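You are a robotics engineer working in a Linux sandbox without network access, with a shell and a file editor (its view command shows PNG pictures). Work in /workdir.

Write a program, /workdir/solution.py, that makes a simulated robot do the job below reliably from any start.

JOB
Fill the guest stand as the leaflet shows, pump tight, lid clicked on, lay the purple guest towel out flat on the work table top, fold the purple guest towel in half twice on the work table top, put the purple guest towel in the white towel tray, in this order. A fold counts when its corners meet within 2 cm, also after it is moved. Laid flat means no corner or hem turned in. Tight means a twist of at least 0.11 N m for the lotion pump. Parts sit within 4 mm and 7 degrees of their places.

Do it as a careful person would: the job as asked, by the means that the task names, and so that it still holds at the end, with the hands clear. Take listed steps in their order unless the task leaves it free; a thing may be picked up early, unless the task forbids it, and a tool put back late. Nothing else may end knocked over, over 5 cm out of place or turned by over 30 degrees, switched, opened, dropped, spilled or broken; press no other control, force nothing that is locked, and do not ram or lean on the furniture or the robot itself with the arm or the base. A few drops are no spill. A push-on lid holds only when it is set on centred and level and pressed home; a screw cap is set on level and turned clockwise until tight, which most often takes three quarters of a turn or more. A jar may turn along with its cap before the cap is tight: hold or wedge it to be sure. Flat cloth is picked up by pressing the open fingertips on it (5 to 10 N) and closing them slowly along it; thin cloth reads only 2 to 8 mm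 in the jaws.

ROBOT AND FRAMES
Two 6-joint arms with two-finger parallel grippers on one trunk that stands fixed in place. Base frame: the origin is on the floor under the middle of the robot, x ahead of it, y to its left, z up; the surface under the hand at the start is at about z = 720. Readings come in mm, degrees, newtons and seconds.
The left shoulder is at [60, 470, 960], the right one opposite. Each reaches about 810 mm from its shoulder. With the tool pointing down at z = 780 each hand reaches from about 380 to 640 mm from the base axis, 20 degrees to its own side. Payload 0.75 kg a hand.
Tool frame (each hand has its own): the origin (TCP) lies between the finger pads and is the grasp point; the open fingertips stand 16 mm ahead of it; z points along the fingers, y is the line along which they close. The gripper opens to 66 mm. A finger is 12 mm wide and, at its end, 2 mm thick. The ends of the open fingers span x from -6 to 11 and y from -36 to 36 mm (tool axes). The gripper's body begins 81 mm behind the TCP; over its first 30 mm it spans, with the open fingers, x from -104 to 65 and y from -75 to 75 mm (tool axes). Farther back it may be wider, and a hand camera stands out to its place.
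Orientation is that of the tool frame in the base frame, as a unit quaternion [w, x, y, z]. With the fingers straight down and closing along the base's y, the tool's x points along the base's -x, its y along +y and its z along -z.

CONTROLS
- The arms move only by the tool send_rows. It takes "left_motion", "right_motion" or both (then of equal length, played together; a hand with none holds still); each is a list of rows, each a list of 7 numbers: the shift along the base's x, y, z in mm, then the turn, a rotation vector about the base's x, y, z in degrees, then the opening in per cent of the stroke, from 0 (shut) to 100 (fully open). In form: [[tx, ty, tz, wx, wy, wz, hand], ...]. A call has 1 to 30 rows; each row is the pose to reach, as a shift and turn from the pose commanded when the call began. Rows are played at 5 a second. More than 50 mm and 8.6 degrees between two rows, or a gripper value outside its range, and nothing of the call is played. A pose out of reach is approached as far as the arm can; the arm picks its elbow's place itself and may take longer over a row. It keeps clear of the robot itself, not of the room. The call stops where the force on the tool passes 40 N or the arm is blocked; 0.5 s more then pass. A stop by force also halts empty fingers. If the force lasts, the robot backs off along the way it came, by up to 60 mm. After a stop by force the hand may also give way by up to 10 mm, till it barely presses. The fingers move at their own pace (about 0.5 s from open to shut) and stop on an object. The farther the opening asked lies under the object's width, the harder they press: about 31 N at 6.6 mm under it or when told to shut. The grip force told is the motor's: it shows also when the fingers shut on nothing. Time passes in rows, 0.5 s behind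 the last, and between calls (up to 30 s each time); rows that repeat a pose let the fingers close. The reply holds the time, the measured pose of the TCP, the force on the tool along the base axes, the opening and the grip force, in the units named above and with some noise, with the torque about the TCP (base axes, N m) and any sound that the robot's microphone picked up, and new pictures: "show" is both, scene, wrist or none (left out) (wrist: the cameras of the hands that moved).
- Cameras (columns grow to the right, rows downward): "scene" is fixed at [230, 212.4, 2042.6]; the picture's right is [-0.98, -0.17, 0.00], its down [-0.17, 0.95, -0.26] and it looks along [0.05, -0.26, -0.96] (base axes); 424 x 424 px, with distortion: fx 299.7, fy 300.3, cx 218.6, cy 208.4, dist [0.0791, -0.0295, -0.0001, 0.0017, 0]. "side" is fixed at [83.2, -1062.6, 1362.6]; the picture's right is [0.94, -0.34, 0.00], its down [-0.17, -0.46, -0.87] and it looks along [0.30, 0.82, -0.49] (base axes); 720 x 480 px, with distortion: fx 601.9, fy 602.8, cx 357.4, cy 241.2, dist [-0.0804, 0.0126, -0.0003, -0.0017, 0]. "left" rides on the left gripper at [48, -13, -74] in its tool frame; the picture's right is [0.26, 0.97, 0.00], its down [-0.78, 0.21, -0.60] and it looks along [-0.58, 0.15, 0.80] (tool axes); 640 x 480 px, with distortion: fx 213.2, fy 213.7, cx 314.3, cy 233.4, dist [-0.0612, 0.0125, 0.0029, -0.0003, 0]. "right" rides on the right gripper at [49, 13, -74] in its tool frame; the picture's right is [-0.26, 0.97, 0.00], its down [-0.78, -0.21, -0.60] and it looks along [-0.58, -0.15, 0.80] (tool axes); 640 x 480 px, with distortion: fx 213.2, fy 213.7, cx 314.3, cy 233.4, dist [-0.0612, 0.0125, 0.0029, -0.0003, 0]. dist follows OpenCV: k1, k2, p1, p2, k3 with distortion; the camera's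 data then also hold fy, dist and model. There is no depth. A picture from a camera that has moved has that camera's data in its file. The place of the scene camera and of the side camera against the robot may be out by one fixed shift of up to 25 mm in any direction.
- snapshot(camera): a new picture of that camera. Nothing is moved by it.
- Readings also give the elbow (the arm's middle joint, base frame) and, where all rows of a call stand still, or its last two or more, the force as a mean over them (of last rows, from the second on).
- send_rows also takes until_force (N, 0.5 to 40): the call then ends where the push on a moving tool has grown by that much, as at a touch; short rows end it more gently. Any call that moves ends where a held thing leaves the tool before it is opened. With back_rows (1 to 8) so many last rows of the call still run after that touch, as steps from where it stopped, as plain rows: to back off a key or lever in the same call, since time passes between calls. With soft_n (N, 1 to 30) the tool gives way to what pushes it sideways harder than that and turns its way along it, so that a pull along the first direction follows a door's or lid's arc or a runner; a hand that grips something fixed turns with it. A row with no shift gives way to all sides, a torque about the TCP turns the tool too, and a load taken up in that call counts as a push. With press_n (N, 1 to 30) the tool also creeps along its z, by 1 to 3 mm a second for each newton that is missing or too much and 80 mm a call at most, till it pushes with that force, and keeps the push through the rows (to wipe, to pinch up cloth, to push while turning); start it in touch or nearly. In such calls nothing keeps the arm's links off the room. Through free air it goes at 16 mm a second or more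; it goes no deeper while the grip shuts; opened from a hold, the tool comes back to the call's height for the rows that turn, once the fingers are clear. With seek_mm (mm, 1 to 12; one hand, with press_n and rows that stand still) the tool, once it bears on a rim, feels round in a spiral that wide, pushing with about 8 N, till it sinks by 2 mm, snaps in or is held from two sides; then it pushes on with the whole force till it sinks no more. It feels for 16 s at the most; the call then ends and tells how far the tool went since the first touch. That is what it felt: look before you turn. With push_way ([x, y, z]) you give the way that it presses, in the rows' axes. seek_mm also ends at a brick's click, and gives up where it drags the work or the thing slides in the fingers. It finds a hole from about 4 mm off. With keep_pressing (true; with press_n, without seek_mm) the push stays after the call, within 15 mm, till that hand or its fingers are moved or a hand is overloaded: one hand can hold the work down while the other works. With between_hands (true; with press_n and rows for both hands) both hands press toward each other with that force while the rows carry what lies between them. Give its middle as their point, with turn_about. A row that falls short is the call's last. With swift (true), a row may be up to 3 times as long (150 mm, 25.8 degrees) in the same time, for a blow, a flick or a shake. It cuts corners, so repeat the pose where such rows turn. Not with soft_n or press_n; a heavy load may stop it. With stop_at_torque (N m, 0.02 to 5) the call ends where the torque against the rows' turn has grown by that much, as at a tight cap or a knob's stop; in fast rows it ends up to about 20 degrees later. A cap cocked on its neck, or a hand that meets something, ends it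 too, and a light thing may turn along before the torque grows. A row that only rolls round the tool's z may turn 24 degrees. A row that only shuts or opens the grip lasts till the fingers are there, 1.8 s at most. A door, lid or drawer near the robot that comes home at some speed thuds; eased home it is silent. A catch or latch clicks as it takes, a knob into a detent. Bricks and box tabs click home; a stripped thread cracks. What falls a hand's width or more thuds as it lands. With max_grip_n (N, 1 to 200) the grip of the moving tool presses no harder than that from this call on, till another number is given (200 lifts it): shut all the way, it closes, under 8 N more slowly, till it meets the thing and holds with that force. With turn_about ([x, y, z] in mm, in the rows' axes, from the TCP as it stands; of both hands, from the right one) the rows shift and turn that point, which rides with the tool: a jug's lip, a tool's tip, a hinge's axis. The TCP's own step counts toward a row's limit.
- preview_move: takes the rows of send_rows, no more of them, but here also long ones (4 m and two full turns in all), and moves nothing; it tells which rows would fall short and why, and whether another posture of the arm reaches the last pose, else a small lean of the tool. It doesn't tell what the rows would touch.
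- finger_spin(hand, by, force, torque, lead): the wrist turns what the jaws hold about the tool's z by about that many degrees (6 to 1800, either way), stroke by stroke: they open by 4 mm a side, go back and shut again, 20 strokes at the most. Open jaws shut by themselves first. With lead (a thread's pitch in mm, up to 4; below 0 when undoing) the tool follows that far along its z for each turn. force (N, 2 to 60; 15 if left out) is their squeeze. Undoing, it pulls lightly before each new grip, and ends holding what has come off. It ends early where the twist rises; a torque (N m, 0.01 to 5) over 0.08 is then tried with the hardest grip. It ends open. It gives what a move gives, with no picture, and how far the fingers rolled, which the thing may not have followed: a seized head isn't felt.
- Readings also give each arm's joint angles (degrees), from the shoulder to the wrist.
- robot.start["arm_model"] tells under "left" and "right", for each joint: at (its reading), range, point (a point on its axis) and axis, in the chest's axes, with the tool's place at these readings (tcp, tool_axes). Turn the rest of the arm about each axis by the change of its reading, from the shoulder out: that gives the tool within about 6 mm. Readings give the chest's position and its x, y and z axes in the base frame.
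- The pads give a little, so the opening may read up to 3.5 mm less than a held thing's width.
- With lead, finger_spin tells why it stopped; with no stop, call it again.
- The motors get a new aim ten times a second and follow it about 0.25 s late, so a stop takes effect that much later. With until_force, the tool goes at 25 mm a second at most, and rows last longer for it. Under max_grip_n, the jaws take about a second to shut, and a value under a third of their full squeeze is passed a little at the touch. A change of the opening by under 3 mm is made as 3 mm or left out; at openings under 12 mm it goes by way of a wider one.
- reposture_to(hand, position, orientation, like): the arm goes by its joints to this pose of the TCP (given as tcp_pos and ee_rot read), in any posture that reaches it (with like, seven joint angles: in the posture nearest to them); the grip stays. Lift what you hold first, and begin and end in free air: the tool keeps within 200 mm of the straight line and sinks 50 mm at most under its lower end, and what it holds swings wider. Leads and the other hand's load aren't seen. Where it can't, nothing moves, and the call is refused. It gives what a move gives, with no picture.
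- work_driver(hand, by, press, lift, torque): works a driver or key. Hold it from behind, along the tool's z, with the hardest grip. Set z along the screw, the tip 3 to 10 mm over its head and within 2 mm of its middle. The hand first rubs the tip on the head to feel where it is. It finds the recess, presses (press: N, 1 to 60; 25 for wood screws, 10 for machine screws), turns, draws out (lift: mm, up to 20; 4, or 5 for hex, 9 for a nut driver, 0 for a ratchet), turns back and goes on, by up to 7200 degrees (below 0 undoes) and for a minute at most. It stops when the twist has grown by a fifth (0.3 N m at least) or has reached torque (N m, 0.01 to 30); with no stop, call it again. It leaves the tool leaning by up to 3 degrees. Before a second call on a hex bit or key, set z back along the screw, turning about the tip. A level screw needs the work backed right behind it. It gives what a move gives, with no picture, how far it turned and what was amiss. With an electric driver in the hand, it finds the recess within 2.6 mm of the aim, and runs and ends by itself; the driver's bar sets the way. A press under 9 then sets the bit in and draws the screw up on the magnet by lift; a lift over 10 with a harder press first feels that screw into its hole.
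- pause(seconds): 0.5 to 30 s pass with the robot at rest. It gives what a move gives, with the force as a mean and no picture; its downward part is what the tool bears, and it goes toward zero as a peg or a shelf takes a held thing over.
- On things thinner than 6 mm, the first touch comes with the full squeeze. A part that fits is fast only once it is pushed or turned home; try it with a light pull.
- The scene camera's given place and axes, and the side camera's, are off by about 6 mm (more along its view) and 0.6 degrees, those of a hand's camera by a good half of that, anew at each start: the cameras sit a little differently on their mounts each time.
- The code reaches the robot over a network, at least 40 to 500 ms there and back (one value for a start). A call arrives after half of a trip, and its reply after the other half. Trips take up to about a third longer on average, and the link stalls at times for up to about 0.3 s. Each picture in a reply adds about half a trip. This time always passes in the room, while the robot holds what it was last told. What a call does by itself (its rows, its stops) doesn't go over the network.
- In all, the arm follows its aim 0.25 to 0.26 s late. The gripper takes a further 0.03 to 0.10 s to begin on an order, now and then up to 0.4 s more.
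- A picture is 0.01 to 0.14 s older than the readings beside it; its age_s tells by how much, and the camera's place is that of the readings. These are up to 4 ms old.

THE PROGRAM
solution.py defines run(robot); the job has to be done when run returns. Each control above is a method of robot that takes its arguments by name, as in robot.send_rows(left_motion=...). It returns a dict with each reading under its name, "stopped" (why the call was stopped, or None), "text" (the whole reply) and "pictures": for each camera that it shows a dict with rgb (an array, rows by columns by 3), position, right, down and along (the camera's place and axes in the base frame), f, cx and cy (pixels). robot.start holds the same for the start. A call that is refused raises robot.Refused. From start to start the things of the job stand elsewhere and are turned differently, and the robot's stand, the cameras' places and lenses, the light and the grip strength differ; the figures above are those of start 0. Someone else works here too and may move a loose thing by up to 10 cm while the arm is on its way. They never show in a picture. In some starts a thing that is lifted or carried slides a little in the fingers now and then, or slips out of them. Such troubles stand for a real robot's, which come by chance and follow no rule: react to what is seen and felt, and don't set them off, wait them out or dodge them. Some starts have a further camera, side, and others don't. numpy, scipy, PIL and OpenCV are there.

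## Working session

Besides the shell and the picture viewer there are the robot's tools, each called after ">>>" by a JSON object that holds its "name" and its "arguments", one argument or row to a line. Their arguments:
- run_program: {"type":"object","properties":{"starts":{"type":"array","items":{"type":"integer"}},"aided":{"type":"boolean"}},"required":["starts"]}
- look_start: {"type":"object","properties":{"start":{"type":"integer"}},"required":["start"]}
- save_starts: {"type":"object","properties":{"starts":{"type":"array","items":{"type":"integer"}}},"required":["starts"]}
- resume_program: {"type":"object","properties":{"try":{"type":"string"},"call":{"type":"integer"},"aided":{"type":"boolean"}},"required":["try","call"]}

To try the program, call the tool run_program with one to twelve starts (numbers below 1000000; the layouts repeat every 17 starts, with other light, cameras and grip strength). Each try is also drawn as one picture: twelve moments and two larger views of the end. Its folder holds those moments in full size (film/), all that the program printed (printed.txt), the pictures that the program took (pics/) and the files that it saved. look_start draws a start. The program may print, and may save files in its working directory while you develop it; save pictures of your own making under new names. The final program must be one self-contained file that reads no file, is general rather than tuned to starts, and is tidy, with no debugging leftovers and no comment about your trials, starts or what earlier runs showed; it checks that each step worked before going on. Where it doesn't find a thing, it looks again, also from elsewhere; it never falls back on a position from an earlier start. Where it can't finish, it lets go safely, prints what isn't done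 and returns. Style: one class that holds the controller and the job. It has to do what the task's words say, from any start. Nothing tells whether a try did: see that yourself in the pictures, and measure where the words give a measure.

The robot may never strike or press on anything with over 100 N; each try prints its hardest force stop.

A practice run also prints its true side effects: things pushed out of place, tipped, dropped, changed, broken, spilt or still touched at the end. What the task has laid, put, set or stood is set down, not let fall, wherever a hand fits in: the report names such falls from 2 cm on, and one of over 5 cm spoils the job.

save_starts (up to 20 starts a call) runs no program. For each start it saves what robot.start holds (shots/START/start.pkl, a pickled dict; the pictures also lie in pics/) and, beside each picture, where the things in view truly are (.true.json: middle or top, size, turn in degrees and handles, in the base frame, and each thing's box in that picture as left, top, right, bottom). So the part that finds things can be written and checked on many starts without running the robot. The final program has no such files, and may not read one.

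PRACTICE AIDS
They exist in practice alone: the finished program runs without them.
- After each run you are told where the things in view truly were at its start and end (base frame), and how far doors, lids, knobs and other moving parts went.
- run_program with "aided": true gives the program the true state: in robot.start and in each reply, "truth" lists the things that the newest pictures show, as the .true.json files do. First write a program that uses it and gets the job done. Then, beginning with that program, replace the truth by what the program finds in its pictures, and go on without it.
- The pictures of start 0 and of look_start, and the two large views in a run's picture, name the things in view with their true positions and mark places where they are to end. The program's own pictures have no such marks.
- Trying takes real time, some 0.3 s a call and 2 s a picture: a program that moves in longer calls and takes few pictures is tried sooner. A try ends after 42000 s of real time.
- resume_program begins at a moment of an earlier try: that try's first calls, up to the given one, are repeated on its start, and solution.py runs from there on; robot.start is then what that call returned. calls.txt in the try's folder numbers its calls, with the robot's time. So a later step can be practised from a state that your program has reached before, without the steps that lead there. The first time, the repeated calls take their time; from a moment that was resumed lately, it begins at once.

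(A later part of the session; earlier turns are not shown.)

```bash
cd /workdir/dev && wc -l *.py | tail -80
```

```text
    84 arms.py
     9 build.py
   208 core.py
    35 dv.py
    32 e1.py
    15 e2.py
     5 e3.py
     5 e4.py
    37 hooks.py
   277 job_base.py
   603 job_stand.py
    30 lg.py
  1471 lib.py
    32 mock.py
    25 replay.py
    84 shapes.py
    10 t1.py
    19 t10.py
    18 t11.py
     9 t12.py
    13 t13.py
    16 t14.py
     5 t15.py
    15 t16.py
     4 t17.py
    17 t18.py
    15 t19.py
    16 t2.py
    17 t20.py
    31 t21.py
    10 t22.py
    19 t23.py
    18 t24.py
     4 t25.py
    13 t26.py
    10 t27.py
    41 t28.py
    22 t29.py
    15 t3.py
    12 t30.py
    19 t31.py
    23 t32.py
     9 t33.py
     6 t34.py
     9 t35.py
    13 t36.py
    10 t37.py
    10 t38.py
    13 t39.py
    17 t4.py
    27 t40.py
     4 t41.py
     9 t42.py
    11 t43.py
     9 t44.py
    12 t45.py
    17 t46.py
    10 t5.py
    44 t6.py
    38 t7.py
    18 t8.py
    26 t9.py
   215 things.py
    33 vis0.py
  3923 total
```

```bash
cd /workdir/dev && cat job_base.py
```

```text
# ---------------------------------------------------------------- the job

class Trouble(Exception):
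    """A step that could not be done."""


class Slipped(Trouble):
    """The load is no longer in the fingers."""


class Job:
    """Drives both arms, keeps an estimate of where they and the things are, and does the job.

    The estimate is a Kalman filter. Per arm it holds six joint offsets, a shift and a small error
    that changes with posture; per board (the stand and the trays) its place and turn on the table."""

    DRIFT = np.array([1.0, 1.0, 1.0, 0.25, 0.25, 0.25])
    PLAY, CREEP = 0.0, 0.0

    def __init__(self, robot):
        self.robot, self.reply = robot, robot.start
        self.arm = {hand: arm_of(robot.start, hand) for hand in HANDS}
        self.q = {hand: self.arm[hand]['at'] for hand in HANDS}
        self.opening = {hand: STROKE for hand in HANDS}
        self.part = {'left': np.arange(15), 'right': 15 + np.arange(15)}
        self.part.update({name: 30 + 3 * k + np.arange(3) for k, name in enumerate(BOARDS)})
        self.state, self.cov = np.zeros(39), np.eye(39)
        self.known, self.empty = set(), {'dish', 'flask', 'mug', 'socket'}
        self.table = {hand: np.array([200.0, 160, 100]) for hand in HANDS}
        self.trail = {hand: TRAIL.copy() for hand in HANDS}
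        self.trail_cov = {hand: TRAIL_SPREAD[:, None] ** 2 * np.eye(4) for hand in HANDS}
        self.aim, self.goal, self.stands, self.load, self.in_hand = {}, {}, {}, None, None
        self.mount, self.fresh, self.heard = {}, dict(robot.start['pictures']), ''
        for hand in HANDS:
            self.first_guess(hand)
            self.take(robot.start, hand)
            self.lose_aim(hand)
            self.fit_mount(hand, robot.start['pictures'][hand])

    # ------------------------------------------------------------ where the hands are

    def first_guess(self, hand):
        """The joints may be off by degrees, but over the table the tool's place is off by millimetres only."""
        arm = self.arm[hand]
        q, _ = arm_joints(arm, frame([440, 250 if hand == 'left' else -300, 820], tool_axes()), arm['at'], 30)
        mix = np.eye(15)
        mix[6:9, :6] = -arm_pose(arm, q)[1][:3]
        spread = np.r_[[1.8] * 6, [3.5] * 3, self.DRIFT]
        self.cov[np.ix_(self.part[hand], self.part[hand])] = mix @ np.diag(spread ** 2) @ mix.T

    def reading(self, hand):
        w, x, y, z = self.reply[hand + '_ee_rot']
        return frame(self.reply[hand + '_tcp_pos'], Rotation.from_quat([x, y, z, w]).as_matrix())

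    def take(self, reply, hand):
        self.reply = reply
        q, _ = arm_joints(self.arm[hand], self.reading(hand), np.array(reply[hand + '_joint angles'])[JOINTS])
        kept, drift = np.exp(-np.linalg.norm(q - self.q[hand]) / 60), self.part[hand][9:]
        self.state[drift] *= kept
        self.cov[drift] *= kept
        self.cov[:, drift] *= kept
        self.cov[drift, drift] += (1 - kept ** 2 + self.PLAY * (kept < 0.999)) * self.DRIFT ** 2
        self.cov[range(30, 39), range(30, 39)] += self.CREEP * np.tile([1, 1, 0.1], 3) * (kept < 0.999)
        self.trail_cov[hand][:, 0, 0] += 0.002 * (kept < 0.999) + 0.25 * (1 - kept) ** 2
        self.q[hand] = q

    def error_rows(self, hand, q):
        """The rows that give, from the state, how far the tool lies from its reading at q."""
        rows = np.zeros((6, len(self.state)))
        rows[:, self.part[hand]] = np.c_[arm_pose(self.arm[hand], q)[1], np.eye(6, 3), np.eye(6)]
        return rows

    def pose(self, hand):
        """Where the tool truly is."""
        return nudged(arm_pose(self.arm[hand], self.q[hand])[0], self.error_rows(hand, self.q[hand]) @ self.state)

    def joints_for(self, hand, goal, q=None):
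        """The readings at which the tool truly is at goal, and the room they leave to their limits."""
        q = self.q[hand] if q is None else q
        for _ in range(2):
            error = self.error_rows(hand, q) @ self.state
            q, room = arm_joints(self.arm[hand], nudged(goal, -error), q)
        return q, room

    def gap(self, hand):
        return self.reply[hand + '_opening']

    def push(self, hand):
        """How hard the hand presses down, in newtons."""
        return self.reply.get(hand + '_mean force', self.reply[hand + '_force'])[2]

    # ------------------------------------------------------------ moving

    def call(self, control, **arguments):
        reply = getattr(self.robot, control)(**arguments)
        self.fresh = dict(reply.get('pictures') or {})
        self.heard += ''.join(line for line in reply['text'].splitlines() if line.startswith('heard'))
        for hand in HANDS:
            self.take(reply, hand)
        return reply

    def glide(self, paths, openings=None, speed=150.0, show=False, touch=False, pressed=False, **options):
        """Move hands through lists of true poses, together; returns why the robot stopped, or None.

        While a joint moves it is commanded ahead by as much as it trails, which is learnt on the way.
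        With touch the path may end inside something, which the soft arm then presses on; pressed paths
        go on from where the last one ended and are commanded as they are."""
        paths = {hand: [self.goal[hand] if pressed else self.pose(hand)] + list(np.reshape(path, (-1, 4, 4)))
                 for hand, path in paths.items()}
        legs = np.array([[offset(b, a) for a, b in zip(path, path[1:])] for path in paths.values()])
        legs = np.maximum(np.linalg.norm(legs[..., :3], axis=2) / speed, np.linalg.norm(legs[..., 3:], axis=2) / 27)
        knots = np.r_[0, np.cumsum(legs.max(0) + 1e-3)]
        count = int(np.ceil(5 * knots[-1] + min(2.0, 10 * knots[-1])))
        pace = np.minimum(np.minimum(np.arange(count) + 1, count - np.arange(count)), 3.0)
        times = knots[-1] * np.cumsum(pace) / pace.sum()
        commands, ends, sizes = {}, {}, dict(self.opening)
        for hand, path in paths.items():
            q, way, aims = self.q[hand], np.zeros(6), [self.aim[hand]]
            for pose in along_path(path, knots, times):
                before, q = q, self.joints_for(hand, pose, q)[0]
                way = np.clip(way + (q - before) / 0.08, -1, 1) * (not pressed)
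                aims.append(self.aim_for(hand, q, way))
            ends[hand], self.goal[hand] = (aims[-1], way, self.aim_for(hand, q, 0 * way)), path[-1]
            commands[hand] = [arm_pose(self.arm[hand], aim)[0] for aim in aims + [ends[hand][2]]]
        self.opening.update(openings or {})
        for rows in np.array_split(np.arange(1, count + 2), count // 28 + 1):
            motions = {}
            for hand in paths:
                size = np.interp(rows, [0, count], [sizes[hand], self.opening[hand]]) * 100 / STROKE
                motions[hand + '_motion'] = self.rows_for([commands[hand][k] for k in np.r_[rows[0] - 1, rows]], size)
            reply = self.call('send_rows', show='wrist' if show and rows[-1] > count else 'none', **motions, **options)
            if reply['stopped']:
                self.lose_aim(*paths)
                return reply['stopped']
        for hand, (aim, way, self.aim[hand]) in ends.items():
            if not touch:
                self.learn_trail(hand, aim, way)
        return None

    def aim_for(self, hand, q, way):
        """The command under which the joints come to q, moving this way."""
        return q + (trail_terms(self.arm[hand], q, way) * self.trail[hand]).sum(1)

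    def learn_trail(self, hand, aim, way):
        terms, cov = trail_terms(self.arm[hand], self.q[hand], way), self.trail_cov[hand]
        for j in np.flatnonzero(np.abs(way) > 0.99):
            gain = cov[j] @ terms[j] / (terms[j] @ cov[j] @ terms[j] + 0.14 ** 2)
            self.trail[hand][j] += gain * np.clip(aim[j] - self.q[hand][j] - terms[j] @ self.trail[hand][j], -1.5, 1.5)
            cov[j] -= np.outer(gain, terms[j] @ cov[j])

    def lose_aim(self, *hands):
        """The robot has chosen the command itself; take it to lie where the arm rests."""
        for hand in hands:
            self.aim[hand], self.goal[hand] = self.aim_for(hand, self.q[hand], np.zeros(6)), self.pose(hand)
            self.trail_cov[hand][:, 0, 0] += TRAIL_SPREAD[:, 0] ** 2

    @staticmethod
    def rows_for(poses, sizes):
        """Rows that lead from the first pose through the others, within the limits on a row's length and turn."""
        rows, last = [], poses[0]
        for pose, size in zip(poses[1:], sizes):
            step = offset(pose, last)
            last = nudged(last, step / max(1.0, np.linalg.norm(step[:3]) / 49, np.linalg.norm(step[3:]) / 8.4))
            rows.append([*offset(last, poses[0]).tolist(), float(size)])
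        return rows

    def move(self, hand, path, opening=None, **options):
        return self.glide({hand: path}, None if opening is None else {hand: opening}, **options)

    def settle(self, hand, goal, within=0.6, tries=4):
        """Correct the hand until it is at goal."""
        for _ in range(tries):
            error = offset(goal, self.pose(hand))
            if np.linalg.norm(error * [1, 1, 0.5, 1, 1, 0.5]) < within:
                break
            self.move(hand, goal, speed=40)

    def grip(self, openings, rows=3, **options):
        """Change the hands' openings over so many rows, with the arms still."""
        motions = {hand + '_motion': [[0.0] * 6 + [float(s) * 100 / STROKE]
                                      for s in np.r_[np.linspace(self.opening[hand], size, rows + 1)[1:], size]]
                   for hand, size in openings.items()}
        self.opening.update(openings)
        return self.call('send_rows', **motions, **options)

    # ------------------------------------------------------------ looking

    def fit_mount(self, hand, pic):
        """Find the camera's true place on the hand from the edges of the fingers."""
        given, edges = inverse(self.reading(hand)) @ camera_pose(pic), finger_edges(self.gap(hand))
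        dark = np.ones(len(edges), bool), np.tile([-1.0, 0, 0], (len(edges), 1))
        change = fit_edges(lab_image(pic['rgb']), lambda x: project(pic, nudged(given, x), edges), lambda x, c: dark,
                           np.zeros(6), [2.5] * 3 + [0.3] * 3, [24, 14, 8, 4, 2])[0]
        self.mount[hand] = nudged(given, change)

    def look(self, hand):
        """A view from the hand's camera, with the estimate brought up to date from the boards in it."""
        pic = self.fresh.pop(hand, None) or self.robot.snapshot(camera=hand)['pictures'][hand]
        view = SimpleNamespace(pic=pic, lab=lab_image(pic['rgb']), cam=self.pose(hand) @ self.mount[hand],
                               hidden=finger_mask(pic, self.mount[hand], self.gap(hand)), hand=hand, fitted={})
        colour = table_colour(pic, view.cam, view.hidden)
        if colour is not None:
            self.table[hand] = colour
        view.tint = tint_of(pic['rgb'], self.table[hand])
        view.covered = view.hidden | self.load_mask(view)
        for name in sorted(self.known):
            self.sight(view, name)
        return view

    def board(self, name):
        return board_pose(self.state[self.part[name]])

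    def fit_board(self, view, name, state, cov):
        """Fit a board's outline in a view; gives the new state and covariance, the share of its edges
        that were found and how many those are."""
        rows = np.r_[self.error_rows(view.hand, self.q[view.hand]), np.eye(len(state))[self.part[name]]]
        start, spread = rows @ state, rows @ cov @ rows.T
        read = arm_pose(self.arm[view.hand], self.q[view.hand])[0]

        def camera(x):
            return inverse(board_pose(x[6:])) @ nudged(read, x[:6]) @ self.mount[view.hand]

        chords, contrast = board_outline(name, camera(start)[:3, 3], self.empty)
        pixels = project(view.pic, camera(start), chords[:, 0])
        free = ~blocked(apply(board_pose(start[6:]), chords[:, 0]), view.cam[:3, 3], self.cylinders()) & \
            (np.linalg.norm(chords[:, 0] - camera(start)[:3, 3], axis=1) < 480)
        shown = free & (sample(1 - view.covered, pixels, cv2.BORDER_CONSTANT) > 0)
        if shown.sum() < 30:
            return state, cov, 0.0, 0
        doubt = np.sqrt(sum((project(view.pic, camera(start + 0.1 * e), chords[shown, 0]) - pixels[shown]) ** 2
                            for e in np.linalg.cholesky(spread).T).sum(1)) / 0.1
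        reaches = [r for r in (30, 20, 12, 8) if r < 4 * np.median(doubt)] + [5, 3]
        x, left, seen, miss = fit_edges(view.lab, lambda x: project(view.pic, camera(x), chords),
                                        lambda x, c: (free & (sample(view.covered, c[:, 0]) == 0), contrast),
                                        start, spread, reaches)
        if seen.sum() < 30:
            return state, cov, 0.0, 0
        gain = cov @ rows.T @ np.linalg.inv(spread)
        found = miss[seen] < 1.0
        return state + gain @ (x - start), cov - gain @ (spread - left) @ gain.T, found.mean(), found.sum()

    def adopt(self, view, state, cov):
        self.state, self.cov = state, (cov + cov.T) / 2
        view.cam = self.pose(view.hand) @ self.mount[view.hand]

    def sight(self, view, name):
        """Update the estimate from a board; where it fits poorly, the arm or the board may have shifted."""
        state, cov, share, found = self.fit_board(view, name, self.state, self.cov)
        view.fitted[name] = share,
        if found and share < 0.75:
            wider, loose = self.cov.copy(), np.r_[self.part[view.hand][9:], self.part[name]]
            wider[loose, loose] += np.r_[3 * self.DRIFT, 2.5, 2.5, 0.8] ** 2
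            again = self.fit_board(view, name, self.state, wider)
            view.fitted[name] += again[2],
            if again[2] > share + 0.12:
                state, cov, share, found = again
        if share > 0.55:
            self.adopt(view, state, cov)
        elif found and self.find_board(view, name, 0.75, 70):
            view.fitted[name] += 'found',

    def find_board(self, view, name, least=0.6, edges=30):
        """Search a view for a board, wherever it stands; tells whether it was found."""
        part, fits = self.part[name], []
        for guess in board_guesses(name, view):
            state, cov = self.state.copy(), self.cov.copy()
            state[part], cov[part], cov[:, part] = guess, 0, 0
            cov[part, part] = np.array([20.0, 20.0, 6.0]) ** 2
            fits.append(self.fit_board(view, name, state, cov))
        state, cov, share, found = max(fits, key=lambda fit: fit[3])
        if share < least or found < edges:
            return False
        self.adopt(view, state, cov)
        self.known.add(name)
        return True
```

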